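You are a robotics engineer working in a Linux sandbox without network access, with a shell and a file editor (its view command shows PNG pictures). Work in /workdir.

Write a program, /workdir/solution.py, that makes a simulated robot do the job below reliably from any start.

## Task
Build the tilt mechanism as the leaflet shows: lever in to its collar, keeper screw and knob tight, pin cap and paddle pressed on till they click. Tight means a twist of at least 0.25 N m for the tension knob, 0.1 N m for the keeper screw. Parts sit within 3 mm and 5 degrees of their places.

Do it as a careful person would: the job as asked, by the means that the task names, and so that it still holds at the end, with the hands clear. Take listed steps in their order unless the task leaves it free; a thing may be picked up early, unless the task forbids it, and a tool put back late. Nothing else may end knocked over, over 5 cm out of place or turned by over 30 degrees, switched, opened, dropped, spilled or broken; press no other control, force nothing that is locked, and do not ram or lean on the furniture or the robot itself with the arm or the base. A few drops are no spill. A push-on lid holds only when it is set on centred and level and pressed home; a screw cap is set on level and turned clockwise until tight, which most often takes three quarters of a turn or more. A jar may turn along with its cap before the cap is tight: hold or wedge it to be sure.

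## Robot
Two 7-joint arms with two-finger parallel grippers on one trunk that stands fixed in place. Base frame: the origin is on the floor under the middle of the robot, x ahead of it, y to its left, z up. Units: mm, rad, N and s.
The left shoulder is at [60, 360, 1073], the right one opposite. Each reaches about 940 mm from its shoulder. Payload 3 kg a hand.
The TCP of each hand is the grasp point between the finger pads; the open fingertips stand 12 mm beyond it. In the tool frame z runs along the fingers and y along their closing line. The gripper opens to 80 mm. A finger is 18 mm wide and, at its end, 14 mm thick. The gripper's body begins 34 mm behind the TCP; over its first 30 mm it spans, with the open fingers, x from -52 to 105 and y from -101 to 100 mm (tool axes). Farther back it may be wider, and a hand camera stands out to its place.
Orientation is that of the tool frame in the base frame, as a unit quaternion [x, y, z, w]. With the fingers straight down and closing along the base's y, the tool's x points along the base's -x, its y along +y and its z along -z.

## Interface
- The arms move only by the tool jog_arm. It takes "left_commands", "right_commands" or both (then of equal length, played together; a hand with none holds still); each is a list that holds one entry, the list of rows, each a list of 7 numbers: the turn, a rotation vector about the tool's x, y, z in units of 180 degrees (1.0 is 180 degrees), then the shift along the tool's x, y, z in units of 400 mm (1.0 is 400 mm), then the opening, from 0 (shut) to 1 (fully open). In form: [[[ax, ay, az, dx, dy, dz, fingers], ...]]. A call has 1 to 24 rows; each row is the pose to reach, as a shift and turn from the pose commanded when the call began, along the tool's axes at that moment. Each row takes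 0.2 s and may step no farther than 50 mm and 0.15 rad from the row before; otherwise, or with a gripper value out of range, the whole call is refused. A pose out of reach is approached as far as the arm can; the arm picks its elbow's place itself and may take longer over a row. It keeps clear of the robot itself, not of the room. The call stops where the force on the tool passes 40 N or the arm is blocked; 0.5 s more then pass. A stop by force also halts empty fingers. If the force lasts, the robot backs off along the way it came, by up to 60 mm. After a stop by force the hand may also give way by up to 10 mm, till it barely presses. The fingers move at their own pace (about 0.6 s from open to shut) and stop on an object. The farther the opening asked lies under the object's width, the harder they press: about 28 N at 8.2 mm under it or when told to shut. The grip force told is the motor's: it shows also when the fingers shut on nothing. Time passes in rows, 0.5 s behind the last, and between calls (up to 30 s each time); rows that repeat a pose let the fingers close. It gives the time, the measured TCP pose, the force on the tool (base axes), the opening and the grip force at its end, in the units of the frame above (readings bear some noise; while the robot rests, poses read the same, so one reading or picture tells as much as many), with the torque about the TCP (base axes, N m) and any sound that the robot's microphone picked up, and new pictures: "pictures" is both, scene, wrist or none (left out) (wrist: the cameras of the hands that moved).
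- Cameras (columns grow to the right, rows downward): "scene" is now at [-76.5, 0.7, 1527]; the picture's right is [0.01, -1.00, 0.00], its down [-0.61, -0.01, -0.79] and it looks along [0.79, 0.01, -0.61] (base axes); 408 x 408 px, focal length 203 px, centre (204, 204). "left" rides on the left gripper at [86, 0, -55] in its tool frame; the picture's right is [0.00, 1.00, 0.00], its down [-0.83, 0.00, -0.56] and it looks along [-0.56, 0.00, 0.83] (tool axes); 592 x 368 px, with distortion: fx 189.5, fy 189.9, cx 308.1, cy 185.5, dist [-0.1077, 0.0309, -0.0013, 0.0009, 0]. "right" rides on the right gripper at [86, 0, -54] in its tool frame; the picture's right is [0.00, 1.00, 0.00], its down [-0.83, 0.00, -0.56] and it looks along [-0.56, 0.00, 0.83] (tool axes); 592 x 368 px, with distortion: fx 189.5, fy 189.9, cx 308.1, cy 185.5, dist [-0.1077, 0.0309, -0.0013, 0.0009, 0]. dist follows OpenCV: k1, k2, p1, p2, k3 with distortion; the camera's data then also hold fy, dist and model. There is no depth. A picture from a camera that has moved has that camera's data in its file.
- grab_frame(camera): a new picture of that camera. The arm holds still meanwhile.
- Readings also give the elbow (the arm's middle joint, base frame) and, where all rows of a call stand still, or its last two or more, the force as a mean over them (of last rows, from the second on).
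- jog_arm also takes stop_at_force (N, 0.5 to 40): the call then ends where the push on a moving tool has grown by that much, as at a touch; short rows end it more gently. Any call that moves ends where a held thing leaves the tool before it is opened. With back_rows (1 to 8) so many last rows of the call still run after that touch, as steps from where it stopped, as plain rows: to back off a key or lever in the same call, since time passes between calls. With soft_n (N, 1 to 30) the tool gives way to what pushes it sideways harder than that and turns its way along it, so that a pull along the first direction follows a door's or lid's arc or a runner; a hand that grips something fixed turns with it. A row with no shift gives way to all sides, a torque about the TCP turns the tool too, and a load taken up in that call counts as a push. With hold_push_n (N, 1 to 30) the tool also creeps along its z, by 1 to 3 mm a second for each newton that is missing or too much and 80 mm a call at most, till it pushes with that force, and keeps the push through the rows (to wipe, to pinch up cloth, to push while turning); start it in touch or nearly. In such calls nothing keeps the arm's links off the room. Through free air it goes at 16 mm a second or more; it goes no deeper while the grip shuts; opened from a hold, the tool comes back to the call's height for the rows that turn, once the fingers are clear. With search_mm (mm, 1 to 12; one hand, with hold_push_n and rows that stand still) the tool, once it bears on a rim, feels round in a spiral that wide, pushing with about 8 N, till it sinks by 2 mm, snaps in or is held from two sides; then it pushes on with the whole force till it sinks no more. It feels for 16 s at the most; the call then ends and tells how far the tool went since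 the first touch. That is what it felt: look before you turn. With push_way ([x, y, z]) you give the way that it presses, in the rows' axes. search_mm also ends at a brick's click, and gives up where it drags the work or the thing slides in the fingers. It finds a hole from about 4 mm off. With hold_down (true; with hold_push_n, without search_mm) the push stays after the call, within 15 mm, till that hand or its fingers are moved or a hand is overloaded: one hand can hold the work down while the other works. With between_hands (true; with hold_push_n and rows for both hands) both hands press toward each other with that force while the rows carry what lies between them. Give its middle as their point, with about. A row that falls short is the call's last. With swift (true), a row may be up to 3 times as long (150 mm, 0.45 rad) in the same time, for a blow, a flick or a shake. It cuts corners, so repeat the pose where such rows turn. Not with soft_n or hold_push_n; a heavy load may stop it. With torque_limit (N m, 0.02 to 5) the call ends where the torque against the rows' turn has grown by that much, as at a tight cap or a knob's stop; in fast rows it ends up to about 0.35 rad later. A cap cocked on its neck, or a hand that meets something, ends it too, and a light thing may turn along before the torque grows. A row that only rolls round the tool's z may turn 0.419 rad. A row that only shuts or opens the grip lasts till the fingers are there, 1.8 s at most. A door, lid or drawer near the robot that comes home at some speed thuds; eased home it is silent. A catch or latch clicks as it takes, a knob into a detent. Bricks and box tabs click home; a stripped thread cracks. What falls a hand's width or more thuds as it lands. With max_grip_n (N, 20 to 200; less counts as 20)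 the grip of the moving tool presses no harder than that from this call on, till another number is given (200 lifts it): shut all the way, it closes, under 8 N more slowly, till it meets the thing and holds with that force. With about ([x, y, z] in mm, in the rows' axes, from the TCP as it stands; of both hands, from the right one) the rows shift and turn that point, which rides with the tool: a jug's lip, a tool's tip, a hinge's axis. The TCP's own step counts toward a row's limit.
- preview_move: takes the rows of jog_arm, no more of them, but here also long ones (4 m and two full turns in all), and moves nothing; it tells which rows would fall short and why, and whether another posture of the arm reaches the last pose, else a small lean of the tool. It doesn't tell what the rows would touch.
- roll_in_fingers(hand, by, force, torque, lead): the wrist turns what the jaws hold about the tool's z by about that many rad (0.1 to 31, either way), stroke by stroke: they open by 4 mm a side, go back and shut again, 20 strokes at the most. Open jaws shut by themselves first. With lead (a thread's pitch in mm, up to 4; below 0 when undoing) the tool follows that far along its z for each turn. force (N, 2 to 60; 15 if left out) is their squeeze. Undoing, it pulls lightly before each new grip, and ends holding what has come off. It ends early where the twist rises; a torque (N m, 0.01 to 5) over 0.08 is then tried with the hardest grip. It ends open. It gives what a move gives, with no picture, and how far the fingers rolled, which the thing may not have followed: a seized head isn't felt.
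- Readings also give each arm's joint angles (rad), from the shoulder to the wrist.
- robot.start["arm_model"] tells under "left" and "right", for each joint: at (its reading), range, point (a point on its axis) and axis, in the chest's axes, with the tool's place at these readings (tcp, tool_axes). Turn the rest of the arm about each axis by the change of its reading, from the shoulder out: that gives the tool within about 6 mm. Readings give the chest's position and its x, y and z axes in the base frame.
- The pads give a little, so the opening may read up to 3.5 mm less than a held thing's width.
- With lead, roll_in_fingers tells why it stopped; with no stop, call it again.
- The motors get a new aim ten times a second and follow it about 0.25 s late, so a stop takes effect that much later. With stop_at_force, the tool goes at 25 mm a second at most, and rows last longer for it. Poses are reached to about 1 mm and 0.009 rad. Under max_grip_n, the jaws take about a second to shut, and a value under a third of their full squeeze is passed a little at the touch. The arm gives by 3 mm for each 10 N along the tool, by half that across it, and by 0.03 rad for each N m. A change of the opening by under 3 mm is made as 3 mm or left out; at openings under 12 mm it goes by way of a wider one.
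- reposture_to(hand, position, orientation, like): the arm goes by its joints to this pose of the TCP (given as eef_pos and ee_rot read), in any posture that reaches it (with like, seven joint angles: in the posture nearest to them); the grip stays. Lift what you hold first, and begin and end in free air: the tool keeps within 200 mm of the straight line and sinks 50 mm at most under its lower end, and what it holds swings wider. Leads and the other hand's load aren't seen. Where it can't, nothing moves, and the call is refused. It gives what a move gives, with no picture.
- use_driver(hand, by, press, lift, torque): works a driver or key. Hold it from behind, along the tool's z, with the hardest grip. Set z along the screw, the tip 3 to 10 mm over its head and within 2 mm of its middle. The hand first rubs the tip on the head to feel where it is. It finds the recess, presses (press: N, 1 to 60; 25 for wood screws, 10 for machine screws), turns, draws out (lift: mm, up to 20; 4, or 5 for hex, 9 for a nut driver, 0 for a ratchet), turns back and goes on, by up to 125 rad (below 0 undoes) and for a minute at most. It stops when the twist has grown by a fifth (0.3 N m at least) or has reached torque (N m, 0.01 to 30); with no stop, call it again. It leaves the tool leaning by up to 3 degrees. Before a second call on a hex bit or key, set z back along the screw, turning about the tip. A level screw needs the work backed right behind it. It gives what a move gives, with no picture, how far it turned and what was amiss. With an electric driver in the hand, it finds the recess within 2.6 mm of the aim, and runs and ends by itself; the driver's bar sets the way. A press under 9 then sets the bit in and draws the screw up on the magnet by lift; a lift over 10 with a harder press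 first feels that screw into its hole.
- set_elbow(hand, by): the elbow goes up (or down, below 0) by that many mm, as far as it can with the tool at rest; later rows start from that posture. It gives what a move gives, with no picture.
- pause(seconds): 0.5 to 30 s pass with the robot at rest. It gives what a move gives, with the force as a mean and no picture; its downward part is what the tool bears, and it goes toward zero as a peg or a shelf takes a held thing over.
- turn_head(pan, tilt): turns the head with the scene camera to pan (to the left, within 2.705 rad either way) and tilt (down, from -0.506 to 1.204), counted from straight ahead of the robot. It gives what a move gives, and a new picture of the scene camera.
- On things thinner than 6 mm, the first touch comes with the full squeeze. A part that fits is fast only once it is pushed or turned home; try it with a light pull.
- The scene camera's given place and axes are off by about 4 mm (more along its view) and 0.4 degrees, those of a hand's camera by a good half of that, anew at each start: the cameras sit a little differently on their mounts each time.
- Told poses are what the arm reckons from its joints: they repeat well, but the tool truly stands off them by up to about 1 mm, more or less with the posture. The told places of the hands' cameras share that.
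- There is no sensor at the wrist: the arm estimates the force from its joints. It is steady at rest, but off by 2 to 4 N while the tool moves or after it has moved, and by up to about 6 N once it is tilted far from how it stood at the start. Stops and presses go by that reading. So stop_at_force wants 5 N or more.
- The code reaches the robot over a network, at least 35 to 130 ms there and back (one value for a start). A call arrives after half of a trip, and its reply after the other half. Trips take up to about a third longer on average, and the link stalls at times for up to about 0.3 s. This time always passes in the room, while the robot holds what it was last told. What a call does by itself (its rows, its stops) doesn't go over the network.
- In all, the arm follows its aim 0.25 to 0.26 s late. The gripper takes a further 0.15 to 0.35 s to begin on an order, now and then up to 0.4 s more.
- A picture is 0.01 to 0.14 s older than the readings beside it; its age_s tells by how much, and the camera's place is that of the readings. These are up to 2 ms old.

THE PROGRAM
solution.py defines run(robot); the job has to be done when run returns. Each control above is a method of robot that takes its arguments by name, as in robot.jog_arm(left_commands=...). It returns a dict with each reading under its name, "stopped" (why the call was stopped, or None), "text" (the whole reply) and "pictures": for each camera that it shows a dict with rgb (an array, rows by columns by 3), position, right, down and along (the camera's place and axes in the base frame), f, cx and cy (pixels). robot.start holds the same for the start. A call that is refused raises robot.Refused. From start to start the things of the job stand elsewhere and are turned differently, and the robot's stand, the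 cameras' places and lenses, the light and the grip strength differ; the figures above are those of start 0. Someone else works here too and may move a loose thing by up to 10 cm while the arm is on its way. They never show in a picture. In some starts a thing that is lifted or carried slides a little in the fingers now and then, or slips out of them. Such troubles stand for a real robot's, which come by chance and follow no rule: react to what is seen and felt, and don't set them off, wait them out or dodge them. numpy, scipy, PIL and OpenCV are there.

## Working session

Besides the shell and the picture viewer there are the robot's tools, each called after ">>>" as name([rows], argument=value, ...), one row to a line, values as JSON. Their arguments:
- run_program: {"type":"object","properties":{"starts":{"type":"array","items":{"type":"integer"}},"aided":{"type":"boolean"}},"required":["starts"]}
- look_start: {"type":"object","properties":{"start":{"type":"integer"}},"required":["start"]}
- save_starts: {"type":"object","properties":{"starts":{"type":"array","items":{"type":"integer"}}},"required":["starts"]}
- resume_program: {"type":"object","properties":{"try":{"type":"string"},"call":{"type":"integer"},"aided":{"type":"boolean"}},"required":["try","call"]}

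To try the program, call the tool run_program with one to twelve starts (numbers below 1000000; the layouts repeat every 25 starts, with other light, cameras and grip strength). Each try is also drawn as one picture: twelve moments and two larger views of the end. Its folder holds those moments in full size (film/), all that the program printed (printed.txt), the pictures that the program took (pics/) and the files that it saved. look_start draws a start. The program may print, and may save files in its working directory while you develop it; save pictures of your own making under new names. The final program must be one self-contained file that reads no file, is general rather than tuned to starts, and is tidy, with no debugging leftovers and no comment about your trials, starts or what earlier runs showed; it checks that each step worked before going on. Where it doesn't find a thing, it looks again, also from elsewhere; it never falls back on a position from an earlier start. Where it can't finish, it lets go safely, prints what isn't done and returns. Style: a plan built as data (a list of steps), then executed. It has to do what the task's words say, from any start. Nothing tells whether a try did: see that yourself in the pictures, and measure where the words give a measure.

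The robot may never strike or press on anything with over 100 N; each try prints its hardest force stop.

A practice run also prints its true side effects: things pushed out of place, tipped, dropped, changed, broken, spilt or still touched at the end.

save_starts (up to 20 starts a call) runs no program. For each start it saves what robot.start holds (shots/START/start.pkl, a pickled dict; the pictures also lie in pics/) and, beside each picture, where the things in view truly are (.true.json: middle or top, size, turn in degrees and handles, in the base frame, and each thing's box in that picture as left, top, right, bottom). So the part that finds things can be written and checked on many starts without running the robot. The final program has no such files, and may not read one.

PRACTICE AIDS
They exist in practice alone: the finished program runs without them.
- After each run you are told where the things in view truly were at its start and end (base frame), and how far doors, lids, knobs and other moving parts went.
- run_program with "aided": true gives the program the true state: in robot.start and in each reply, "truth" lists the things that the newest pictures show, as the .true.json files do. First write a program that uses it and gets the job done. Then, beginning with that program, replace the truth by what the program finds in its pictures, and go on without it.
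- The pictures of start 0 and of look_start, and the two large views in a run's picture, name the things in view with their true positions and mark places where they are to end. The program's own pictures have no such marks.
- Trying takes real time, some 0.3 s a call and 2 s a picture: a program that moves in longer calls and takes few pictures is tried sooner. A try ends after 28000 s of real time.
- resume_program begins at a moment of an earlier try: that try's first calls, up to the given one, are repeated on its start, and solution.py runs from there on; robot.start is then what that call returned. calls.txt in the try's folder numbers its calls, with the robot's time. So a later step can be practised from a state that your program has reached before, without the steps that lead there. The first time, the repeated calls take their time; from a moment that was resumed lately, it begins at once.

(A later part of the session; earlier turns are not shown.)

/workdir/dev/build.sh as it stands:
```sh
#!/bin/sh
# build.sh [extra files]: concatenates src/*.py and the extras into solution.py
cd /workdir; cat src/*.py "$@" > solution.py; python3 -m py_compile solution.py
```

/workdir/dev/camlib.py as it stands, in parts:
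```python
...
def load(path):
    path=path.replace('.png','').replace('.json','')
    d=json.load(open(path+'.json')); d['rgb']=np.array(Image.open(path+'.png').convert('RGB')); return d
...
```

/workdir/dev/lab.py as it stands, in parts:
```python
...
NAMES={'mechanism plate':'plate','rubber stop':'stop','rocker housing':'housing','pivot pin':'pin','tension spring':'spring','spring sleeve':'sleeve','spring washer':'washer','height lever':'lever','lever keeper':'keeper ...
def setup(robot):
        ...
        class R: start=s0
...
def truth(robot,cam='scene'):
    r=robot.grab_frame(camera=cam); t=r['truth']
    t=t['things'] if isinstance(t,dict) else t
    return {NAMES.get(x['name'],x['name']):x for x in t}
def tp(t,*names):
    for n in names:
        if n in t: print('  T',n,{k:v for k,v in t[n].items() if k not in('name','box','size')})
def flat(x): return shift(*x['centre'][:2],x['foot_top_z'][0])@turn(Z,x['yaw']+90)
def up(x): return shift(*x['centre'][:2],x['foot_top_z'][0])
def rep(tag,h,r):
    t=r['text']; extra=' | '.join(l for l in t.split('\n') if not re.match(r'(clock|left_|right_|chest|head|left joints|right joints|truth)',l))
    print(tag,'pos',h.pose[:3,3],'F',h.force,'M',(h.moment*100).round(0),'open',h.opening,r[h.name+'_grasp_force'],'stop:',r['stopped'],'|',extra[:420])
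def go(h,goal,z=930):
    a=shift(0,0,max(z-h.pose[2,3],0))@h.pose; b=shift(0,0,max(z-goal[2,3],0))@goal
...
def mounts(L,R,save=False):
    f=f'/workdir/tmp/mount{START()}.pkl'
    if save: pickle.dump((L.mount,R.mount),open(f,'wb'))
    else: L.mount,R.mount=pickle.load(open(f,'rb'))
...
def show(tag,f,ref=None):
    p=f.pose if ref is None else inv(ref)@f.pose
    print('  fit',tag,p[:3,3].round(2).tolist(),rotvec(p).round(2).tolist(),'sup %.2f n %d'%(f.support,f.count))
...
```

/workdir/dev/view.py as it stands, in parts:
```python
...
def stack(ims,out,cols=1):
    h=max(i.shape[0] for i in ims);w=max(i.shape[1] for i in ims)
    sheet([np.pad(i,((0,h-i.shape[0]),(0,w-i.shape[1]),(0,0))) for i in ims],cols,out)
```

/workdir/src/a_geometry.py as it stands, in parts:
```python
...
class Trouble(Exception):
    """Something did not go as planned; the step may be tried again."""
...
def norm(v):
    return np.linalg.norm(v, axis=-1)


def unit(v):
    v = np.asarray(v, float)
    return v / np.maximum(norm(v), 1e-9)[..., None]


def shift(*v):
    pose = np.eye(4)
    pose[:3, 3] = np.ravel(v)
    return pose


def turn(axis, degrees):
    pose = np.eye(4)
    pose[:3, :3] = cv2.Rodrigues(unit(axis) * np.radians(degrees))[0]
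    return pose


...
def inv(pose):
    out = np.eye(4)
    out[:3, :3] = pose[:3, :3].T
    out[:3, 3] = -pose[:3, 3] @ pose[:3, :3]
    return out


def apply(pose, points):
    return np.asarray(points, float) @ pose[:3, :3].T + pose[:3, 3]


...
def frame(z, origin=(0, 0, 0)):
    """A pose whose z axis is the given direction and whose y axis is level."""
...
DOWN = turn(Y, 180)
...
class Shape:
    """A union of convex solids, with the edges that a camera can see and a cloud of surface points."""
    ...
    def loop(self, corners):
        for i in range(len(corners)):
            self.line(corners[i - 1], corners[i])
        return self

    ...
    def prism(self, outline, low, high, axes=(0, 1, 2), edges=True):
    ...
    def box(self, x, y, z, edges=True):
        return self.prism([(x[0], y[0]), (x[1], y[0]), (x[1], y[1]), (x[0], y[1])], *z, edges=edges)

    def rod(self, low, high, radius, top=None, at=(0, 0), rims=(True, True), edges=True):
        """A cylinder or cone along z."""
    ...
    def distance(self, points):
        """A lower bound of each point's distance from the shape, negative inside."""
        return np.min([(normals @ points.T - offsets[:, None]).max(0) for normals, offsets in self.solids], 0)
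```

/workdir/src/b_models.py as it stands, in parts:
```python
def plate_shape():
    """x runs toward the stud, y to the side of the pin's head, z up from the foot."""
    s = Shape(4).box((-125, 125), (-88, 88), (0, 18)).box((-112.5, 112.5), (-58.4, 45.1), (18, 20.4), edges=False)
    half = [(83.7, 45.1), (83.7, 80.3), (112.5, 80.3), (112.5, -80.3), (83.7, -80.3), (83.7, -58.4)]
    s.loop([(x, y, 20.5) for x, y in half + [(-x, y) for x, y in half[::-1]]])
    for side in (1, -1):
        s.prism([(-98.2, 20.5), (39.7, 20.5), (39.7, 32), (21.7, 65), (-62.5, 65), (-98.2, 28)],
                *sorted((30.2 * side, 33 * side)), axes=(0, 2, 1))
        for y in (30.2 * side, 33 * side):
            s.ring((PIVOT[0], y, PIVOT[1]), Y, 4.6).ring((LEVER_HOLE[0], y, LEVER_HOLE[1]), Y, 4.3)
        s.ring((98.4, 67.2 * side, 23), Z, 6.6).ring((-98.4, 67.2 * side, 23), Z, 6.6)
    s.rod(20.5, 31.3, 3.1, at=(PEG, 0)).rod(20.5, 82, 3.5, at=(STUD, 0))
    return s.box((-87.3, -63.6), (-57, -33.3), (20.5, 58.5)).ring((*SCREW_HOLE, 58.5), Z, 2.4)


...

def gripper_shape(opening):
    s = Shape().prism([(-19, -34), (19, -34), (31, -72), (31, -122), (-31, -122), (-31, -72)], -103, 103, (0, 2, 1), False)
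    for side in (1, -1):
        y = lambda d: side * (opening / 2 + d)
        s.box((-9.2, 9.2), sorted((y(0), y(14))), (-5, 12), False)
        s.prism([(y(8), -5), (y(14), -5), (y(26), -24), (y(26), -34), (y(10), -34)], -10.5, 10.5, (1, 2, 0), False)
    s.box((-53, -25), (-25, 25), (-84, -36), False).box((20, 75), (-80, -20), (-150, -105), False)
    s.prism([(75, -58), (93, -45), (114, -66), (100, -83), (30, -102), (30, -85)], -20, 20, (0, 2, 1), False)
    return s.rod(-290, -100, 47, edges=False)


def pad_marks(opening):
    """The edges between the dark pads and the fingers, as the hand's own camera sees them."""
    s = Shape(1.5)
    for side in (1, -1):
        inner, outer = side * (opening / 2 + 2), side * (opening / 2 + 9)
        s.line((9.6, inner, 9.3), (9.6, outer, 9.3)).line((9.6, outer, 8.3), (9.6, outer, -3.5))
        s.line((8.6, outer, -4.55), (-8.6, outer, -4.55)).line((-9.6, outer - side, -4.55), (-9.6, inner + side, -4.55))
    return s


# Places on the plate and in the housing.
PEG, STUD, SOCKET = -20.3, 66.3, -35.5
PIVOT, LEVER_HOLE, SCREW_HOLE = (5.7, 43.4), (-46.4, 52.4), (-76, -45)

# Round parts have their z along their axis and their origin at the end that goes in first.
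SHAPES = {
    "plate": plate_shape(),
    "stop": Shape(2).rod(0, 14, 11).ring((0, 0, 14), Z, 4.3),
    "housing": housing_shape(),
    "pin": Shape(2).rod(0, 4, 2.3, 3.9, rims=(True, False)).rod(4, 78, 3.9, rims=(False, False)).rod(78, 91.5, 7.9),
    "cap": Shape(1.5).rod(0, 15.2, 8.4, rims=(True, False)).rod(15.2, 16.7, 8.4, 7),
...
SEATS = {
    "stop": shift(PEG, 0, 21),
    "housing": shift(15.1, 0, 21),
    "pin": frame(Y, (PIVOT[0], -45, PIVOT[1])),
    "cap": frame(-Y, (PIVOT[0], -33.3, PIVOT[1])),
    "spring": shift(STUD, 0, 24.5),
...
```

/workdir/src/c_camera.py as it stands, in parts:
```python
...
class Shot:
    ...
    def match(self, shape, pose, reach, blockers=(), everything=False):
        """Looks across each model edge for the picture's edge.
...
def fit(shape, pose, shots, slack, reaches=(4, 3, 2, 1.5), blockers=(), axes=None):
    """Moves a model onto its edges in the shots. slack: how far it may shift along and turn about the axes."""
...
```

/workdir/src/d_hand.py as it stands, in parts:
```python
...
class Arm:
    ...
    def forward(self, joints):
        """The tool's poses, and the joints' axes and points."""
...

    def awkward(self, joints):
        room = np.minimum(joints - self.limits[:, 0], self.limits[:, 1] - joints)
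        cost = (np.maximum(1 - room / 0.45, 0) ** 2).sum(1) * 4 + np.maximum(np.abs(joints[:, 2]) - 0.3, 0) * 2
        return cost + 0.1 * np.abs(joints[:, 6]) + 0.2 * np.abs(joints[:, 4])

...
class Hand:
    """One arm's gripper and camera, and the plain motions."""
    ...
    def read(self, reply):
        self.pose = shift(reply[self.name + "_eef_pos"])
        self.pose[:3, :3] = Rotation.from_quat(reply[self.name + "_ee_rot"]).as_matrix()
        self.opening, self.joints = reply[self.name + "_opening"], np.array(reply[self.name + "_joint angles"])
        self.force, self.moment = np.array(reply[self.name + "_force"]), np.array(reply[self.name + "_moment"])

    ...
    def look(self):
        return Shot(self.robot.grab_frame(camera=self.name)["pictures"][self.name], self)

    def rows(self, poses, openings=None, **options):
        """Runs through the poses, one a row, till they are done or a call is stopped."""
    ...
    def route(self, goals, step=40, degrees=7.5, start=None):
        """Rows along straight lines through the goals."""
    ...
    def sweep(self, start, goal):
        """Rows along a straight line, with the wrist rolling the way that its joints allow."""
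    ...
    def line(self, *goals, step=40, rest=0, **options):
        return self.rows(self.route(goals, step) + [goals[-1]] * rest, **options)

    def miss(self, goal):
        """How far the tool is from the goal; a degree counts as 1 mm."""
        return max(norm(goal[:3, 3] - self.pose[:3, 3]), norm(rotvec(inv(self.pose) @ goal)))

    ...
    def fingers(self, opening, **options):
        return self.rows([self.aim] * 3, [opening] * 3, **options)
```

```bash
cd /workdir
python3 - <<'E'
s=open('/workdir/src/b_models.py').read()
s=s.replace('''        s.line((9.6, inner, 9.3), (9.6, outer, 9.3)).line((9.6, outer, 8.3), (9.6, outer, -3.5))
        s.line((8.6, outer, -4.55), (-8.6, outer, -4.55)).line((-9.6, outer - side, -4.55), (-9.6, inner + side, -4.55))''',
'''        s.line((9.6, inner, 8), (9.6, outer, 8)).line((9.6, outer, 7), (9.6, outer, -4.8))
        s.line((8.6, outer, -5.85), (-8.6, outer, -5.85)).line((-9.6, outer - side, -5.85), (-9.6, inner + side, -5.85))''')
a=s.index('def gripper_shape'); b=s.index('def pad_marks')
s=s[:a]+'''def gripper_shape(opening):
    """In the tool's frame; all but the fingers is drawn a little too large."""
    s = Shape().prism([(-21, -32), (21, -32), (34, -72), (34, -122), (-34, -122), (-34, -72)], -106, 106, (0, 2, 1), False)
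    for side in (1, -1):
        y = lambda d: side * (opening / 2 + d)
        s.box((-9.2, 9.2), sorted((y(0), y(14))), (-5, 12.4), False)
        s.prism([(y(8), -5), (y(14), -5), (y(26), -24), (y(26), -34), (y(10), -34)], -10.5, 10.5, (1, 2, 0), False)
    s.box((-55, -25), (-27, 27), (-86, -34), False).box((20, 78), (-83, -20), (-150, -103), False)
    s.prism([(73, -56), (93, -42), (117, -66), (100, -86), (30, -104), (30, -83)], -22, 22, (0, 2, 1), False)
    return s.rod(-290, -100, 50, edges=False)


def board_shape():
    """The parts board with its cradles; z is 0 on its top."""
    s = Shape(10).loop([(-175, -450, 0), (175, -450, 0), (175, 450, 0), (-175, 450, 0)])
    for x, half, places, top in ((-134, 10, (295, 340), 15), (-139, 10, (-110, -265), 15),
                                 (-78, 21, (-155,), 30), (-78, 31, (-243, -310), 30)):
        for y in places:
            s.box((x - half, x + half), (y - 6, y + 6), (0, top), False)
    return s.box((-155, -125), (-395, -365), (0, 16), False).rod(0, 7, 10, at=(-5, 325), edges=False)


def surroundings_shape():
    """The room that the leaflet and the cloth take up behind the board."""
    s = Shape().prism([(190, -9), (400, -9), (400, 300), (365, 300)], -230, 230, (0, 2, 1), False)
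    return s.box((70, 300), (470, 700), (-9, 50), False)


'''+s[b:]
s=s.replace('''SHAPES = {
''','''SHAPES = {
    "board": board_shape(),
    "surroundings": surroundings_shape(),
''')
s=s.replace('(18, 20.4), edges=False)','(18, 20.8), edges=False)')
s=s.replace(".rod(20.5, 82, 3.5, at=(STUD, 0))",".rod(20.5, 82, 3.8, at=(STUD, 0))")
open('/workdir/src/b_models.py','w').write(s)
s=open('/workdir/src/d_hand.py').read()
s=s.replace('''    def awkward(self''','''    def links(self, joints):
        """Points along the forearm and the wrist of each posture; the arm is about 60 mm thick around them."""
        points = self.forward(joints)[2]
        return np.stack([points[:, 3] + share * (points[:, 4] - points[:, 3]) for share in np.linspace(0.2, 1, 7)], 1)

    def awkward(self''')
open('/workdir/src/d_hand.py','w').write(s)
E
cat > src/e_bench.py <<'E'


# ---------------------------------------------------------------- the bench: where things are, and the ways between them

class Bench:
    """What is known of the table, and motions that keep clear of it."""

    def __init__(self, robot):
        self.hands = self.left, self.right = Hand(robot, "left"), Hand(robot, "right")
        self.left.other, self.right.other = self.right, self.left
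        self.poses = {}  # the board and the loose things
        self.mounted = {}  # the parts on the plate, in its frame

    def pose(self, name):
        for hand in self.hands:
            if hand.held == name:
                return hand.pose @ hand.hold
        return self.poses["plate"] @ self.mounted[name] if name in self.mounted else self.poses[name]

    def things(self, *but):
        names = [*self.poses, *self.mounted, *(hand.held for hand in self.hands if hand.held)]
        return [(SHAPES[name], self.pose(name)) for name in names if name not in but]

    def floor(self, points, margin=0):
        """The height of the board or the table under the points."""
        x, y = np.abs(apply(inv(self.poses["board"]), points)).T[:2]
        return np.where((x < 175 + margin) & (y < 450 + margin), BOARD, TABLE)

    def cloud(self, hand, *but):
        """Points on everything that the hand must not meet."""
        other = hand.other
        things = self.things(hand.held, *but) + [(other.shape(), other.pose)]
        arm = other.arm.links(other.joints[None])[0][:, None] + 60 * unit(np.indices((3, 3, 3)).reshape(3, -1).T - 1)
        return np.vstack([apply(pose, shape.cloud) for shape, pose in things] + [arm.reshape(-1, 3)])

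    def gap(self, shape, pose, cloud, floor=True):
        """The room between a shape and the cloud, up to 40 mm."""
        near = apply(inv(pose), cloud)
        near = near[((near > shape.corners.min(0) - 40) & (near < shape.corners.max(0) + 40)).all(1)]
        corners = apply(pose, shape.corners)
        above = (corners[:, 2] - self.floor(corners, 3)).min() if floor else 40
        return min(shape.distance(near).min() if len(near) else 40, above, 40)

    def room(self, hand, tool, cloud):
        """The room around a hand and its load."""
        gap = self.gap(hand.shape(), tool, cloud)
        return min(gap, self.gap(SHAPES[hand.held], tool @ hand.hold, cloud)) if hand.held else gap

    def rate(self, hand, ways, opening, cloud, costs):
        """The index and the cost of the best of several ways, each a list of poses of the tool."""
        ends = [way[0] for way in ways] + [way[-1] for way in ways]
        strain, joints = hand.arm.strain(ends)
        costs = np.array(costs, float) + strain.reshape(2, -1).max(0)
        links = hand.arm.links(joints[:len(ways)])
        shape, best, least = hand.shape(opening), None, np.inf
        for i in np.argsort(costs):
            if costs[i] >= least:
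                break
            over = links[i][links[i][:, 0] > 460]
            if (over[:, 2] < BOARD + 75).any() or norm(cloud[::3, None] - links[i][-3:]).min() < 75:
                continue
            gaps = []
            for tool in ways[i]:
                corners = apply(tool, shape.corners)
                gaps.append(self.gap(shape, tool, cloud, False) if (corners[:, 2] > self.floor(corners, 3) + 0.3).all() else 0)
                if gaps[-1] < 1:
                    break
            cost = costs[i] + 4 / min(gaps) if min(gaps) >= 1 else np.inf
            if cost < least:
                best, least = i, cost
        return best, least

    def follow(self, hand, poses, cloud):
        """Runs through rows: quickly in the open, and slowly and by feel where they near something."""
        gaps = [self.room(hand, pose, cloud) for pose in [hand.aim, *poses]]
        close = [min(a, b) < 20 for a, b in zip(gaps, gaps[1:])]
        first = 0
        while first < len(poses):
            last = next((i for i in range(first, len(poses)) if close[i] != close[first]), len(poses))
            reply = hand.rows(poses[first:last], **({"stop_at_force": 12} if close[first] else {}))
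            if reply["stopped"] or hand.miss(poses[last - 1]) > 5:
                raise Trouble(f"the {hand.name} hand did not get through: {reply['stopped'] or 'out of reach'}")
            first = last

    def travel(self, hand, goal):
        """Goes to the goal, rising on the way as far as is needed to pass over things."""
        cloud, start = self.cloud(hand), hand.aim
        ends = [self.room(hand, pose, cloud) for pose in (start, goal)]
        raised = lambda pose, z: shift(0, 0, max(z - pose[2, 3], 0)) @ pose
        best, most = None, -np.inf
        for z in min(start[2, 3], goal[2, 3]) + np.arange(0, 330, 22):
            a, b = raised(start, z), raised(goal, z)
            poses = hand.sweep(a, b)
            wanted = 20 if z > min(start[2, 3], goal[2, 3]) or len(poses) > 2 else min(*ends, 20) - 1
            spare = min(self.room(hand, pose, cloud) for pose in [a, *poses]) - wanted
            if spare > most:
                best, most = hand.route([a], 20) + poses + hand.route([goal], 20, start=b), spare
            if spare >= 0:
                break
        if most < -14:
            raise Trouble(f"the {hand.name} hand has no free way")
        self.follow(hand, best, cloud)

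    def park(self, hand):
        self.travel(hand, shift(470, 420 * hand.side, 1040) @ DOWN)
E
cat >> src/b_models.py <<'E'

BOARD, TABLE = 749.0, 740.0
E
cat >> dev/lab.py <<'E'
def tpose(n,x):
    c=np.array(x['centre'])
    if n in('plate','housing','keeper'): return flat(x)
    if x['tilt']<5 and n!='screwdriver': return up(x)
    L=SHAPES[n].corners[:,2].max()
    z={'pin':Y,'lever':-Y,'gas lift':-Y,'paddle':-Y,'screwdriver':Y}.get(n)
    if z is None:
        a=np.radians(x['tilt']); z=np.array([0,np.sin(a),np.cos(a)]) if n!='screw' else Y
    return frame(z,c-z*L/2)
def bench(robot,on=(),b=100):
    B=Bench.__new__(Bench); B.hands=B.left,B.right=setup(robot); mounts(*B.hands)
    t=truth(robot); B.mounted={n:SEATS[n] for n in on}
    B.poses={n:tpose(n,x) for n,x in t.items() if n in SHAPES and n not in on}
    B.poses['board']=B.poses['surroundings']=shift(760,b,749)
    print('missing',[n for n in SHAPES if n not in B.poses and n not in on])
    return B
def clamp(z,pitch,out=0): return shift(out,0,z)@turn(Y,pitch)@DOWN
SP=[turn(Z,a) for a in range(0,360,15)]
def pick(B,h,n,G,width,spins=SP,squeeze=0,slack=(3,3,0.3,0,0,0),**o):
    op=min(width+14,80)
    tools=[B.pose(n)@s@G for s in spins]
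    i,c=B.rate(h,[[shift(0,0,d)@t for d in (0,20,50)] for t in tools],op,B.cloud(h),np.zeros(len(tools))); print('pick',n,i,c)
    h.asked=op; B.travel(h,shift(0,0,50)@tools[i]); s=h.look()
    f=fit(SHAPES[n],B.pose(n),[s],slack,blockers=B.things(n)); show(n,f,shift(B.pose(n)[:3,3])); B.poses[n]=f.pose
    tool=f.pose@spins[i]@G
    r=h.line(tool,stop_at_force=8)
    if r['stopped']: rep('pick stopped',h,r)
    r=h.fingers(squeeze,**o); rep('grip',h,r)
    h.held,h.hold=n,inv(h.pose)@B.poses.pop(n)@spins[i]
    h.line(shift(0,0,25)@h.aim,step=12)
def aim(B,h,n,lead,spins=SP,op=None,slack=(1.5,.3,1,.3,1.5,.3)):
    P=B.poses['plate']; seats=[P@SEATS[n]@s for s in spins]
    i,c=B.rate(h,[[s@shift(0,0,d)@inv(h.hold) for d in (0,lead/2,lead)] for s in seats],op or h.opening+6,B.cloud(h),np.zeros(len(seats))); print('place',n,i,c)
    B.travel(h,seats[i]@shift(0,0,lead)@inv(h.hold)); s=h.look()
    f=fit(SHAPES[n],B.pose(n),[s],slack,axes=h.pose,blockers=B.things(n)); show('held '+n,f,B.pose(n)); h.hold=inv(h.pose)@f.pose
    f=fit(SHAPES['plate'],P,[s],(2,2,1,0,0,1),axes=P,blockers=B.things('plate')); show('plate',f)
    B.poses['plate']=shift(0,0,749-f.pose[2,3])@f.pose
    seat=B.poses['plate']@SEATS[n]@spins[i]
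    return lambda d,x=0,y=0: seat@shift(x,y,d)@inv(h.hold)
def depth(h,at): 
    return (inv(at(0)@h.hold)@h.pose@h.hold)[:3,3]
def drop(B,h,op,back=40):
    n=h.held; B.mounted[n]=inv(B.poses['plate'])@B.pose(n); h.held=None
    h.fingers(op); h.line(h.aim@shift(0,0,-back),stop_at_force=10)
def ttp(robot,B,cam,*names):
    t=truth(robot,cam); tp(t,'plate'); P=flat(t['plate']) if 'plate' in t else B.poses['plate']
    for n in names:
        if n in t: print('  T',n,'in plate',apply(inv(P),t[n]['centre']),'tilt',t[n]['tilt'],'yaw',t[n]['yaw'],t[n]['foot_top_z'],{k:v for k,v in t[n].items() if k not in('name','box','size','centre','tilt','yaw','foot_top_z')})
E
python3 - <<'E'
import pickle,numpy as np
l,r=pickle.load(open('/workdir/tmp/mount19.pkl','rb'))
d=np.array([0,.56,-.83,0,0,0])*1.4
pickle.dump((l+d,r+d),open('/workdir/tmp/mount19.pkl','wb'))
E
cat > dev/exp4.py <<'E'

def run(robot):
    B=bench(robot,['stop','housing']); L,R=B.hands
    pick(B,L,'pin',clamp(93.5,-50,-3),16,[np.eye(4)],slack=(2,2,.3,0,0,1))
    at=aim(B,L,'pin',90,[np.eye(4)])
    L.line(at(83),rest=1); L.look()
    r=L.line(at(-2),step=5,stop_at_force=8); rep('pin %s'%depth(L,at),L,r)
    ttp(robot,B,'left','pin','housing')
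    pick(B,R,'cap',clamp(16.3,-28),17)
    at=aim(B,R,'cap',30,[np.eye(4)])
    R.line(at(16),rest=1); R.look()
    for f in (6,12,20,30):
        r=R.line(at(-8),step=3,stop_at_force=f); rep('cap %s'%depth(R,at),R,r); print(L.force,L.pose[:3,3])
        if 'click' in r['text']: break
    ttp(robot,B,'right','pin','cap')
    drop(B,R,28); drop(B,L,28); R.look(); L.look()
    ttp(robot,B,'right','pin','cap','housing')
E
dev/build.sh dev/lab.py dev/exp4.py; tail -2 runs/010_start19/calls.txt
```

```text
117 142.1 s grab_frame
118 142.1 s grab_frame
```

>>> resume_program(try="010_start19", call=118, aided=true)

```text
start 19: the program crashed; ended at 151 s after 6 calls; force stops 1, the hardest at 49 N; side effects: tilt pin is still touched; picture: runs/011_start19/film.png
truly, at the start (base frame, mm): mechanism plate middle [790.0, 140.0, 790.0], turned -90.0 degrees; rubber stop middle [664.0, 470.0, 756.0], turned -90.0 degrees; rocker housing middle [695.0, 300.0, 787.0], turned -90.0 degrees; pivot pin middle [626.0, 421.0, 763.0], turned -180.0 degrees; tension spring middle [841.0, 361.0, 769.0], turned -8.0 degrees; spring sleeve middle [701.0, 560.0, 765.0], turned 137.0 degrees; spring washer middle [755.0, 425.0, 758.0], turned -90.0 degrees; height lever middle [621.0, -90.0, 763.0], turned -180.0 degrees; lever keeper middle [779.0, -214.0, 769.0], turned 77.0 degrees; short gas lift middle [682.0, -140.0, 777.0], turned 0.0 degrees; pin cap middle [795.0, -282.0, 757.0], turned 83.0 degrees; tension knob middle [784.0, 514.0, 770.0], turned -113.0 degrees; height paddle middle [763.0, -149.0, 757.0], turned 94.0 degrees; cross screwdriver middle [835.0, -150.0, 764.0], turned -90.0 degrees
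truly, at the end (base frame, mm): mechanism plate middle [690.0, 130.0, 790.0], turned -100.0 degrees; rocker housing middle [704.0, 128.0, 808.0], turned -100.0 degrees; pivot pin middle [626.0, 421.0, 789.0], turned -179.0 degrees; tension spring middle [841.0, 361.0, 769.0], turned -8.0 degrees; spring washer middle [755.0, 425.0, 758.0], turned -90.0 degrees; height lever middle [621.0, -90.0, 763.0], turned 180.0 degrees; lever keeper middle [779.0, -214.0, 769.0], turned 77.0 degrees; short gas lift middle [681.0, -140.0, 777.0], turned 0.0 degrees; pin cap middle [795.0, -282.0, 757.0], turned 83.0 degrees; tension knob middle [784.0, 514.0, 770.0], turned -113.0 degrees; height paddle middle [763.0, -149.0, 757.0], turned 88.0 degrees; blue work t-shirt middle [922.0, 677.0, 784.0], its own corners (two of the hem, then the upper outer ends) [[930.0, 583.0, 743.0], [904.0, 687.0, 742.0], [1048.0, 596.0, 752.0], [863.0, 608.0, 741.0]], the middle of its top edge [954.0, 786.0, 744.0], 12% lying open; mechanism parts board middle [760.0, 100.0, 757.0], turned -90.0 degrees
missing ['screw']
pick pin 0 0.823331052960028
  fit pin [-0.74, 0.58, 0.03] [-69.24, 69.31, 69.24] sup 0.69 n 102
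grip pos [625.1 469.5 766.6] F [-0.7  1.  -2.4] M [-22. -38.  16.] open 14.8 42.9 stop: None | stops so far: 1, the hardest at 49 N
place pin None inf
Traceback (most recent call last):
  File "solution.py", line 868, in run
    at=aim(B,L,'pin',90,[np.eye(4)])
  File "solution.py", line 849, in aim
    B.travel(h,seats[i]@shift(0,0,lead)@inv(h.hold)); s=h.look()
               ~~~~~^^^
TypeError: list indices must be integers or slices, not NoneType
```

```bash
cd /workdir && grep -ho '"name": "[^"]*shirt[^}]*' shots/*/pics/*.true.json | cut -c1-130 | sort | uniq -c; grep -ho '"name": "[^"]*"' shots/*/pics/*.true.json | sort | uniq -c
sed -i 's/clamp(93.5,-50,-3)/clamp(95,-50,-3)/' dev/exp4.py; dev/build.sh dev/lab.py dev/exp4.py
```

```text
     54 "name": "cross screwdriver"
     60 "name": "height lever"
     60 "name": "height paddle"
     51 "name": "keeper screw"
     60 "name": "lever keeper"
     45 "name": "mechanism parts board"
     60 "name": "mechanism plate"
     60 "name": "pin cap"
     60 "name": "pivot pin"
     60 "name": "rocker housing"
     60 "name": "rubber stop"
     60 "name": "short gas lift"
     60 "name": "spring sleeve"
     60 "name": "spring washer"
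     60 "name": "tension knob"
     60 "name": "tension spring"
```

>>> resume_program(try="010_start19", call=118, aided=true)

```text
start 19: the program crashed; ended at 173 s after 19 calls; force stops 0; side effects: tilt pin is still touched; tilt pin cap is still touched; picture: runs/012_start19/film.png
truly, at the start (base frame, mm): mechanism plate middle [790.0, 140.0, 790.0], turned -90.0 degrees; rubber stop middle [664.0, 470.0, 756.0], turned -90.0 degrees; rocker housing middle [695.0, 300.0, 787.0], turned -90.0 degrees; pivot pin middle [626.0, 421.0, 763.0], turned -180.0 degrees; tension spring middle [841.0, 361.0, 769.0], turned -8.0 degrees; spring sleeve middle [701.0, 560.0, 765.0], turned 137.0 degrees; spring washer middle [755.0, 425.0, 758.0], turned -90.0 degrees; height lever middle [621.0, -90.0, 763.0], turned -180.0 degrees; lever keeper middle [779.0, -214.0, 769.0], turned 77.0 degrees; short gas lift middle [682.0, -140.0, 777.0], turned 0.0 degrees; pin cap middle [795.0, -282.0, 757.0], turned 83.0 degrees; tension knob middle [784.0, 514.0, 770.0], turned -113.0 degrees; height paddle middle [763.0, -149.0, 757.0], turned 94.0 degrees; cross screwdriver middle [835.0, -150.0, 764.0], turned -90.0 degrees
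truly, at the end (base frame, mm): mechanism plate middle [690.0, 130.0, 790.0], turned -100.0 degrees; rocker housing middle [704.0, 128.0, 809.0], turned -100.0 degrees; pivot pin middle [696.0, 130.0, 792.0], turned 170.0 degrees; spring sleeve middle [701.0, 560.0, 765.0], turned 137.0 degrees; height lever middle [621.0, -90.0, 763.0], turned 180.0 degrees; lever keeper middle [779.0, -214.0, 769.0], turned 77.0 degrees; short gas lift middle [681.0, -140.0, 777.0], turned 0.0 degrees; pin cap middle [795.0, -283.0, 783.0], turned 83.0 degrees; tension knob middle [784.0, 514.0, 770.0], turned -113.0 degrees; keeper screw middle [798.0, -340.0, 753.0], turned -9.0 degrees; height paddle middle [763.0, -149.0, 757.0], turned 87.0 degrees; mechanism parts board middle [760.0, 100.0, 757.0], turned -90.0 degrees; cross screwdriver middle [835.0, -150.0, 764.0], turned -90.0 degrees; leaflet middle [1076.0, 97.0, 873.0], turned -88.0 degrees
missing ['screw']
pick pin 0 0.78287330308553
  fit pin [-1.17, 0.55, 0.03] [-68.88, 69.54, 68.88] sup 0.59 n 102
grip pos [626.2 470.8 766.3] F [-0.6  2.1 -2.5] M [-32. -38.  20.] open 14.4 43.0 stop: None | stops so far: 1, the hardest at 49 N
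place pin 0 2.2783287010603286
  fit held pin [-0.75, 0.85, -0.03] [0.29, 0.36, 0.02] sup 0.64 n 113
  fit plate [689.7, 130.86, 749.02] [-0.0, -0.0, -9.87] sup 0.59 n 494
pin [0.9 0.3 0.6] pos [704.4 179.7 795.2] F [ 0.3  2.8 -2.6] M [-17. -18. -15.] open 14.4 43.6 stop: None | stops so far: 1, the hardest at 49 N
  T plate {'centre': [690.0, 130.0, 790.0], 'yaw': -100.0, 'tilt': 0, 'foot_top_z': [749.0, 831.0]}
  T pin in plate [ 5.9  1.  43. ] tilt 90 yaw 171.0 [782.0, 801.0] {}
  T housing in plate [14.1  0.5 60. ] tilt 0 yaw -100.0 [770.0, 847.0] {}
pick cap 1 0.5921598747029564
  fit cap [0.61, -0.17, -0.05] [0.0, -0.0, 0.0] sup 0.69 n 91
grip pos [ 796.1 -282.4  765.2] F [-0.7  1.9  0.7] M [-36. -27.  -3.] open 16.0 43.1 stop: None | stops so far: 1, the hardest at 49 N
place cap None inf
Traceback (most recent call last):
  File "solution.py", line 873, in run
    at=aim(B,R,'cap',30,[np.eye(4)])
  File "solution.py", line 849, in aim
    B.travel(h,seats[i]@shift(0,0,lead)@inv(h.hold)); s=h.look()
               ~~~~~^^^
TypeError: list indices must be integers or slices, not NoneType
```

```bash
cd /workdir && cat > dev/off.py <<'E'
"""offline bench: exec(open('dev/off.py').read())"""
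import glob,json
exec(''.join(open(f).read() for f in sorted(glob.glob('/workdir/src/*.py')))+open('/workdir/dev/lab.py').read())
def offtruth(st):
    t={}
    for f in glob.glob(f'/workdir/shots/{st}/pics/*.true.json'):
        for x in json.load(open(f))['things']: t[NAMES.get(x['name'],x['name'])]=x
    return t
def offbench(st,on=(),plate=None):
    class Rb: start=pickle.load(open(f'/workdir/shots/{st}/start.pkl','rb'))
    B=Bench(Rb); t=offtruth(st)
    B.poses={n:tpose(n,x) for n,x in t.items() if n in SHAPES and n not in on}; B.mounted={n:SEATS[n] for n in on}
    b=t['pin']['centre'][1]-321
    B.poses['board']=B.poses['surroundings']=shift(760,b,749)
    if plate is not None: B.poses['plate']=plate
    for h in B.hands: sethand(h,shift(470,420*h.side,1040)@DOWN)
    return B
def sethand(h,p):
    h.pose=h.aim=p; h.joints=h.arm.strain([p])[1][0]
def why(B,h,tool,op):
    c,q=h.arm.strain([tool]); print('strain',c,q.round(2).tolist(),'links',h.arm.links(q)[0][-1])
    sh=h.shape(op)
    for n in [*B.poses,*B.mounted]:
        if n==h.held: continue
        g=B.gap(sh,tool,apply(B.pose(n),SHAPES[n].cloud),False)
        if g<15: print('   ',n,round(g,1))
    print('    other',B.gap(sh,tool,apply(h.other.pose,h.other.shape().cloud),False),'floor',(apply(tool,sh.corners)[:,2]-B.floor(apply(tool,sh.corners),3)).min())
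E
cat > tmp/t.py <<'E'
exec(open('/workdir/dev/off.py').read())
P=shift(690,130,749)@turn(Z,-10)
B=offbench(19,['stop','housing','pin'],P); L,R=B.hands
sethand(L,P@SEATS['pin']@clamp(95,-50,-3)); L.opening=14
R.held='cap'; R.hold=inv(clamp(16.3,-28)); del B.poses['cap']
for d in (0,15,30): why(B,R,P@SEATS['cap']@shift(0,0,d)@clamp(16.3,-28),22)
E
python3 tmp/t.py
```

```text
strain [0.5] [[0.26, 1.0, 0.34, 1.48, 1.53, 0.59, 0.78]] links [599.4 -60.1 944.7]
    plate 1.1
    gas lift 10.1
    board 13.6
    housing 4.9
    pin 7.4
    other 40 floor 10.799915527479243
strain [0.5] [[0.23, 0.98, 0.34, 1.52, 1.55, 0.61, 0.76]] links [598.5 -74.4 946.1]
    plate 6.5
    gas lift 0.9
    board 8.5
    pin 7.7
    other 40 floor 10.799915527479243
strain [0.5] [[0.21, 0.95, 0.33, 1.56, 1.56, 0.62, 0.73]] links [597.5 -88.8 947.4]
    plate 8.9
    gas lift -8.8
    board 2.1
    other 40 floor 10.799915527479243
```

```bash
cd /workdir
sed -i 's/return s.box((70, 300), (470, 700), (-9, 50), False)/return s.box((60, 300), (480, 700), (-9, 80), False)/' src/b_models.py
cat > tmp/t.py <<'E'
exec(open('/workdir/dev/off.py').read())
steps=[('stop','L',clamp(13.3,0),SP,50,28),('housing','L',shift(SOCKET,0,66)@turn(Z,90)@DOWN,[np.eye(4)],66,50),('pin','L',clamp(95,-50,-3),[np.eye(4)],90,24),('cap','R',clamp(16.3,-28),[np.eye(4)],22,24),
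('spring','L',clamp(36,0),SP,64,42),('sleeve','L',clamp(36,0),SP,64,54),('washer','L',clamp(10,0),SP,24,42),('knob','L',clamp(30,0),SP,20,62),('lever','R',clamp(125,-70),[np.eye(4)],86,18),
('keeper','R',shift(-13.5,0,38)@turn(Z,-90)@DOWN,[np.eye(4)],26,32),('paddle','R',clamp(56,-80,-6),[np.eye(4)],30,52),('gas lift','R',clamp(128,-90),SP,36,60)]
for st in (0,1):
  for x,dy,yaw in ((690,30,-10),(690,45,-15),(675,30,-15),(675,45,-10),(660,40,-10),(675,40,-20),(690,60,-10)):
    t=offtruth(st); b=t['pin']['centre'][1]-321
    P=shift(x,b+dy,749)@turn(Z,yaw); B=offbench(st,[],P); out=[]
    for n in ('stop','housing','spring','sleeve','knob','cap','keeper','screw'): B.poses.pop(n,None)
    for n,hn,G,sp,lead,op in steps:
        h=B.left if hn=='L' else B.right; B.poses.pop(n,None); h.held=n; h.hold=inv(G)
        i,c=B.rate(h,[[P@SEATS[n]@s@shift(0,0,d)@G for d in (0,lead/2,lead)] for s in sp],op,B.cloud(h),np.zeros(len(sp)))
        out.append('%s %.1f'%(n,c)); h.held=None; B.mounted[n]=SEATS[n]
    print(b,x,dy,yaw,' '.join(out))
E
time python3 tmp/t.py
```

```text
0.0 690 30 -10 stop 3.9 housing 1.8 pin 2.6 cap inf spring 0.6 sleeve 0.7 washer inf knob 0.2 lever 0.8 keeper inf paddle 0.8 gas lift 0.7
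0.0 690 45 -15 stop 3.9 housing 0.9 pin 2.6 cap 4.0 spring 0.6 sleeve 0.7 washer inf knob 0.2 lever 1.5 keeper inf paddle 1.8 gas lift 0.8
0.0 675 30 -15 stop 3.9 housing 1.1 pin 2.6 cap inf spring 0.6 sleeve 0.7 washer inf knob 0.2 lever 1.2 keeper inf paddle 1.4 gas lift 0.7
0.0 675 45 -10 stop 3.9 housing 1.7 pin 2.6 cap 3.9 spring 0.6 sleeve 0.7 washer inf knob 0.2 lever 0.9 keeper inf paddle 0.9 gas lift 0.7
0.0 660 40 -10 stop 3.9 housing 1.9 pin 2.6 cap inf spring 0.6 sleeve 0.7 washer inf knob 0.2 lever 0.8 keeper inf paddle 0.8 gas lift 0.7
0.0 675 40 -20 stop 3.9 housing 0.5 pin 2.6 cap inf spring 0.6 sleeve 0.7 washer inf knob 0.2 lever 2.3 keeper inf paddle 3.0 gas lift 0.8
0.0 690 60 -10 stop 3.9 housing 1.4 pin 2.6 cap 3.9 spring 0.6 sleeve 0.7 washer inf knob 0.2 lever 1.1 keeper inf paddle 1.2 gas lift 0.7
119.0 690 30 -10 stop 3.9 housing 0.6 pin 2.6 cap inf spring 0.6 sleeve 0.7 washer inf knob 0.3 lever 3.2 keeper inf paddle 3.4 gas lift 0.8
119.0 690 45 -15 stop 3.9 housing 0.4 pin 2.6 cap 4.1 spring 0.6 sleeve 0.7 washer inf knob 0.2 lever 4.0 keeper inf paddle 3.8 gas lift 0.8
119.0 675 30 -15 stop 3.9 housing 0.4 pin 2.6 cap inf spring 0.6 sleeve 0.7 washer inf knob 0.2 lever 4.0 keeper inf paddle 3.8 gas lift 0.8
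119.0 675 45 -10 stop 3.9 housing 0.5 pin 2.6 cap 4.0 spring 0.6 sleeve 0.7 washer inf knob 0.3 lever 3.7 keeper inf paddle 3.7 gas lift 0.8
119.0 660 40 -10 stop 3.9 housing 0.6 pin 2.6 cap inf spring 0.6 sleeve 0.7 washer inf knob 0.3 lever 3.5 keeper inf paddle 3.7 gas lift 0.8
119.0 675 40 -20 stop 3.9 housing 0.3 pin 2.6 cap inf spring 0.6 sleeve 0.7 washer inf knob 0.2 lever 4.0 keeper inf paddle 3.8 gas lift 0.9
119.0 690 60 -10 stop 3.9 housing 0.4 pin 2.6 cap 4.0 spring 0.6 sleeve 0.7 washer inf knob 0.2 lever 4.0 keeper inf paddle 3.8 gas lift 0.8
real	0m8.190s
user	0m8.189s
sys	0m0.116s
```

```bash
cd /workdir && cat >> dev/lab.py <<'E'
I4=[np.eye(4)]
def seat(B,h,at,tag,lo=-3,f=6):
    r=h.line(at(lo),step=5,stop_at_force=f); rep('%s %s'%(tag,depth(h,at)),h,r); return r
E
cat > dev/exp5.py <<'E'

def run(robot):
    B=bench(robot); L,R=B.hands
    B.park(R)
    G=shift(-5,0,55)@DOWN
    pick(B,L,'plate',G,66,I4,slack=(2,2,.3,0,0,1))
    W=shift(690,152,749)@turn(Z,-10)
    B.travel(L,shift(0,0,20)@W@inv(L.hold)); r=L.line(shift(0,0,-4)@W@inv(L.hold),step=5,stop_at_force=12); rep('down',L,r)
    B.poses['plate']=W; L.held=None; L.fingers(80); L.line(shift(0,0,50)@L.aim,stop_at_force=10)
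    pick(B,L,'stop',clamp(13.3,0),22,squeeze=20.5)
    at=aim(B,L,'stop',50); seat(B,L,at,'stop'); drop(B,L,27,50); ttp(robot,B,'left','stop'); B.mounted['stop']=SEATS['stop']
    pick(B,L,'housing',shift(SOCKET,0,66)@turn(Z,90)@DOWN,39,I4,slack=(2,2,.3,0,0,1))
    at=aim(B,L,'housing',68,I4); seat(B,L,at,'housing'); drop(B,L,55); ttp(robot,B,'left','housing'); B.mounted['housing']=SEATS['housing']
    pick(B,L,'pin',clamp(95,-50,-3),16,I4,slack=(2,2,.3,0,0,1))
    at=aim(B,L,'pin',90,I4); seat(B,L,at,'pin',-2,8)
    ttp(robot,B,'left','pin','housing')
    pick(B,R,'cap',clamp(16.3,-28),17)
    at=aim(B,R,'cap',22,I4)
    R.line(at(15),rest=1); R.look()
    for f in (6,12,20,30):
        r=R.line(at(-8),step=3,stop_at_force=f); rep('cap %s'%depth(R,at),R,r); print(L.force,L.pose[:3,3])
        if 'click' in r['text']: break
    ttp(robot,B,'right','pin','cap')
    drop(B,R,28); drop(B,L,28); R.look(); L.look()
    ttp(robot,B,'right','pin','cap','housing')
E
python3 - <<'E'
s=open('/workdir/dev/lab.py').read()
s=s.replace("""    t=r['text']; extra=' | '.join(l for l in t.split('\\n') if not re.match(r'(clock|left_|right_|chest|head|left joints|right joints|truth)',l))""",
"""    t=r['text']; extra=' | '.join(l for l in t.split('\\n') if not re.match(r'(clock|left_|right_|chest|head|left joints|right joints|truth|stops so far)',l))
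    extra=extra.replace("the commanded pose now lies on the row's line, as far along as the tool got","").replace("the force on the tool changed by as much as was asked","touch")""")
s=s.replace("""'stop:',r['stopped'],'|',extra[:420])""","""'|',extra[:420])""")
open('/workdir/dev/lab.py','w').write(s)
E
dev/build.sh dev/lab.py dev/exp5.py
```

```text
(no output)
```

>>> run_program(starts=[19], aided=true)

```text
start 19: the program crashed; ended at 33 s after 17 calls; force stops 0; side effects: tilt stop is still touched; picture: runs/013_start19/film.png
truly, at the start (base frame, mm): mechanism plate middle [790.0, 140.0, 790.0], turned -90.0 degrees; rubber stop middle [664.0, 470.0, 756.0], turned -90.0 degrees; rocker housing middle [695.0, 300.0, 787.0], turned -90.0 degrees; pivot pin middle [626.0, 421.0, 763.0], turned -180.0 degrees; tension spring middle [841.0, 361.0, 769.0], turned -8.0 degrees; spring sleeve middle [701.0, 560.0, 765.0], turned 137.0 degrees; spring washer middle [755.0, 425.0, 758.0], turned -90.0 degrees; height lever middle [621.0, -90.0, 763.0], turned -180.0 degrees; lever keeper middle [779.0, -214.0, 769.0], turned 77.0 degrees; short gas lift middle [682.0, -140.0, 777.0], turned 0.0 degrees; pin cap middle [795.0, -282.0, 757.0], turned 83.0 degrees; tension knob middle [784.0, 514.0, 770.0], turned -113.0 degrees; height paddle middle [763.0, -149.0, 757.0], turned 94.0 degrees; cross screwdriver middle [835.0, -150.0, 764.0], turned -90.0 degrees
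truly, at the end (base frame, mm): mechanism plate middle [691.0, 152.0, 790.0], turned -100.0 degrees; rubber stop middle [664.0, 470.0, 781.0], turned -90.0 degrees; rocker housing middle [695.0, 300.0, 787.0], turned -90.0 degrees; pivot pin middle [626.0, 421.0, 763.0], turned -180.0 degrees; tension spring middle [841.0, 361.0, 769.0], turned -8.0 degrees; spring sleeve middle [701.0, 560.0, 765.0], turned 137.0 degrees; spring washer middle [755.0, 425.0, 758.0], turned -90.0 degrees; height lever middle [621.0, -90.0, 763.0], turned -180.0 degrees; lever keeper middle [779.0, -214.0, 769.0], turned 77.0 degrees; short gas lift middle [682.0, -140.0, 777.0], turned 0.0 degrees; pin cap middle [795.0, -282.0, 757.0], turned 83.0 degrees; tension knob middle [784.0, 514.0, 770.0], turned -113.0 degrees; height paddle middle [763.0, -149.0, 757.0], turned 87.0 degrees; blue work t-shirt middle [922.0, 677.0, 784.0], its own corners (two of the hem, then the upper outer ends) [[930.0, 583.0, 743.0], [904.0, 687.0, 742.0], [1048.0, 596.0, 752.0], [863.0, 608.0, 741.0]], the middle of its top edge [954.0, 786.0, 744.0], 12% lying open; mechanism parts board middle [760.0, 100.0, 757.0], turned -90.0 degrees
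missing ['screw']
pick plate 0 0.6216126922545282
  fit plate [0.19, 0.27, 0.11] [-0.0, 0.0, 0.04] sup 0.56 n 670
grip pos [785.5 140.  804. ] F [-0.5  0.1  0. ] M [-54. -40. -12.] open 65.9 42.7 | 
down pos [686.3 152.9 804.4] F [  1.4   1.5 -17.3] M [-17.   5. -12.] open 65.9 42.6 | stopped in row 5 (left hand): touch; 
pick stop 1 0.5739700062710004
  fit stop [0.13, 0.31, -0.01] [0.0, -0.0, 0.0] sup 0.78 n 74
grip pos [662.5 469.5 761.4] F [ 0.4  1.9 -0.5] M [-21.  -4.   5.] open 20.7 2.5 | 
place stop None inf
Traceback (most recent call last):
  File "solution.py", line 878, in run
    at=aim(B,L,'stop',50); seat(B,L,at,'stop'); drop(B,L,27,50); ttp(robot,B,'left','stop'); B.mounted['stop']=SEATS['stop']
  File "solution.py", line 850, in aim
    B.travel(h,seats[i]@shift(0,0,lead)@inv(h.hold)); s=h.look()
               ~~~~~^^^
TypeError: list indices must be integers or slices, not NoneType
```

```bash
cd /workdir; head -22 runs/013*/printed.txt | cut -c1-300
```

```text
missing ['screw']
pick plate 0 0.6216126922545282
  fit plate [0.19, 0.27, 0.11] [-0.0, 0.0, 0.04] sup 0.56 n 670
grip pos [785.5 140.  804. ] F [-0.5  0.1  0. ] M [-54. -40. -12.] open 65.9 42.7 | 
down pos [686.3 152.9 804.4] F [  1.4   1.5 -17.3] M [-17.   5. -12.] open 65.9 42.6 | stopped in row 5 (left hand): touch; 
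pick stop 1 0.5739700062710004
  fit stop [0.13, 0.31, -0.01] [0.0, -0.0, 0.0] sup 0.78 n 74
grip pos [662.5 469.5 761.4] F [ 0.4  1.9 -0.5] M [-21.  -4.   5.] open 20.7 2.5 | 
place stop None inf
Traceback (most recent call last):
  File "solution.py", line 878, in run
    at=aim(B,L,'stop',50); seat(B,L,at,'stop'); drop(B,L,27,50); ttp(robot,B,'left','stop'); B.mounted['stop']=SEATS['stop']
  File "solution.py", line 850, in aim
    B.travel(h,seats[i]@shift(0,0,lead)@inv(h.hold)); s=h.look()
               ~~~~~^^^
TypeError: list indices must be integers or slices, not NoneType
```

```bash
cd /workdir && sed -i "s/clamp(13.3,0),22,squeeze=20.5/clamp(15,0),22,squeeze=19.5/; s/clamp(16.3,-28)/clamp(17,-28)/" dev/exp5.py && python3 - <<'E'
s=open('/workdir/src/e_bench.py').read()
s=s.replace("def rate(self, hand, ways, opening, cloud, costs):","def rate(self, hand, ways, opening, cloud, costs, tight=1.0):")
s=s.replace("""                if gaps[-1] < 1:
                    break
            cost = costs[i] + 4 / min(gaps) if min(gaps) >= 1 else np.inf""","""                if gaps[-1] < tight:
                    break
            cost = costs[i] + 4 / max(min(gaps), 0.5) - 0.01 * np.mean(gaps) if min(gaps) >= tight else np.inf""")
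s=s.replace("+ 0.3).all() else 0)","+ 0.3).all() else -9)")
s=s.replace("if costs[i] >= least:","if costs[i] - 0.3 >= least:")
open('/workdir/src/e_bench.py','w').write(s)
s=open('/workdir/dev/lab.py').read()
s=s.replace("op or h.opening+6,B.cloud(h),np.zeros(len(seats)))","op or h.opening+6,B.cloud(h),np.zeros(len(seats)),-1)")
open('/workdir/dev/lab.py','w').write(s)
E
dev/build.sh dev/lab.py dev/exp5.py
```

```text
(no output)
```

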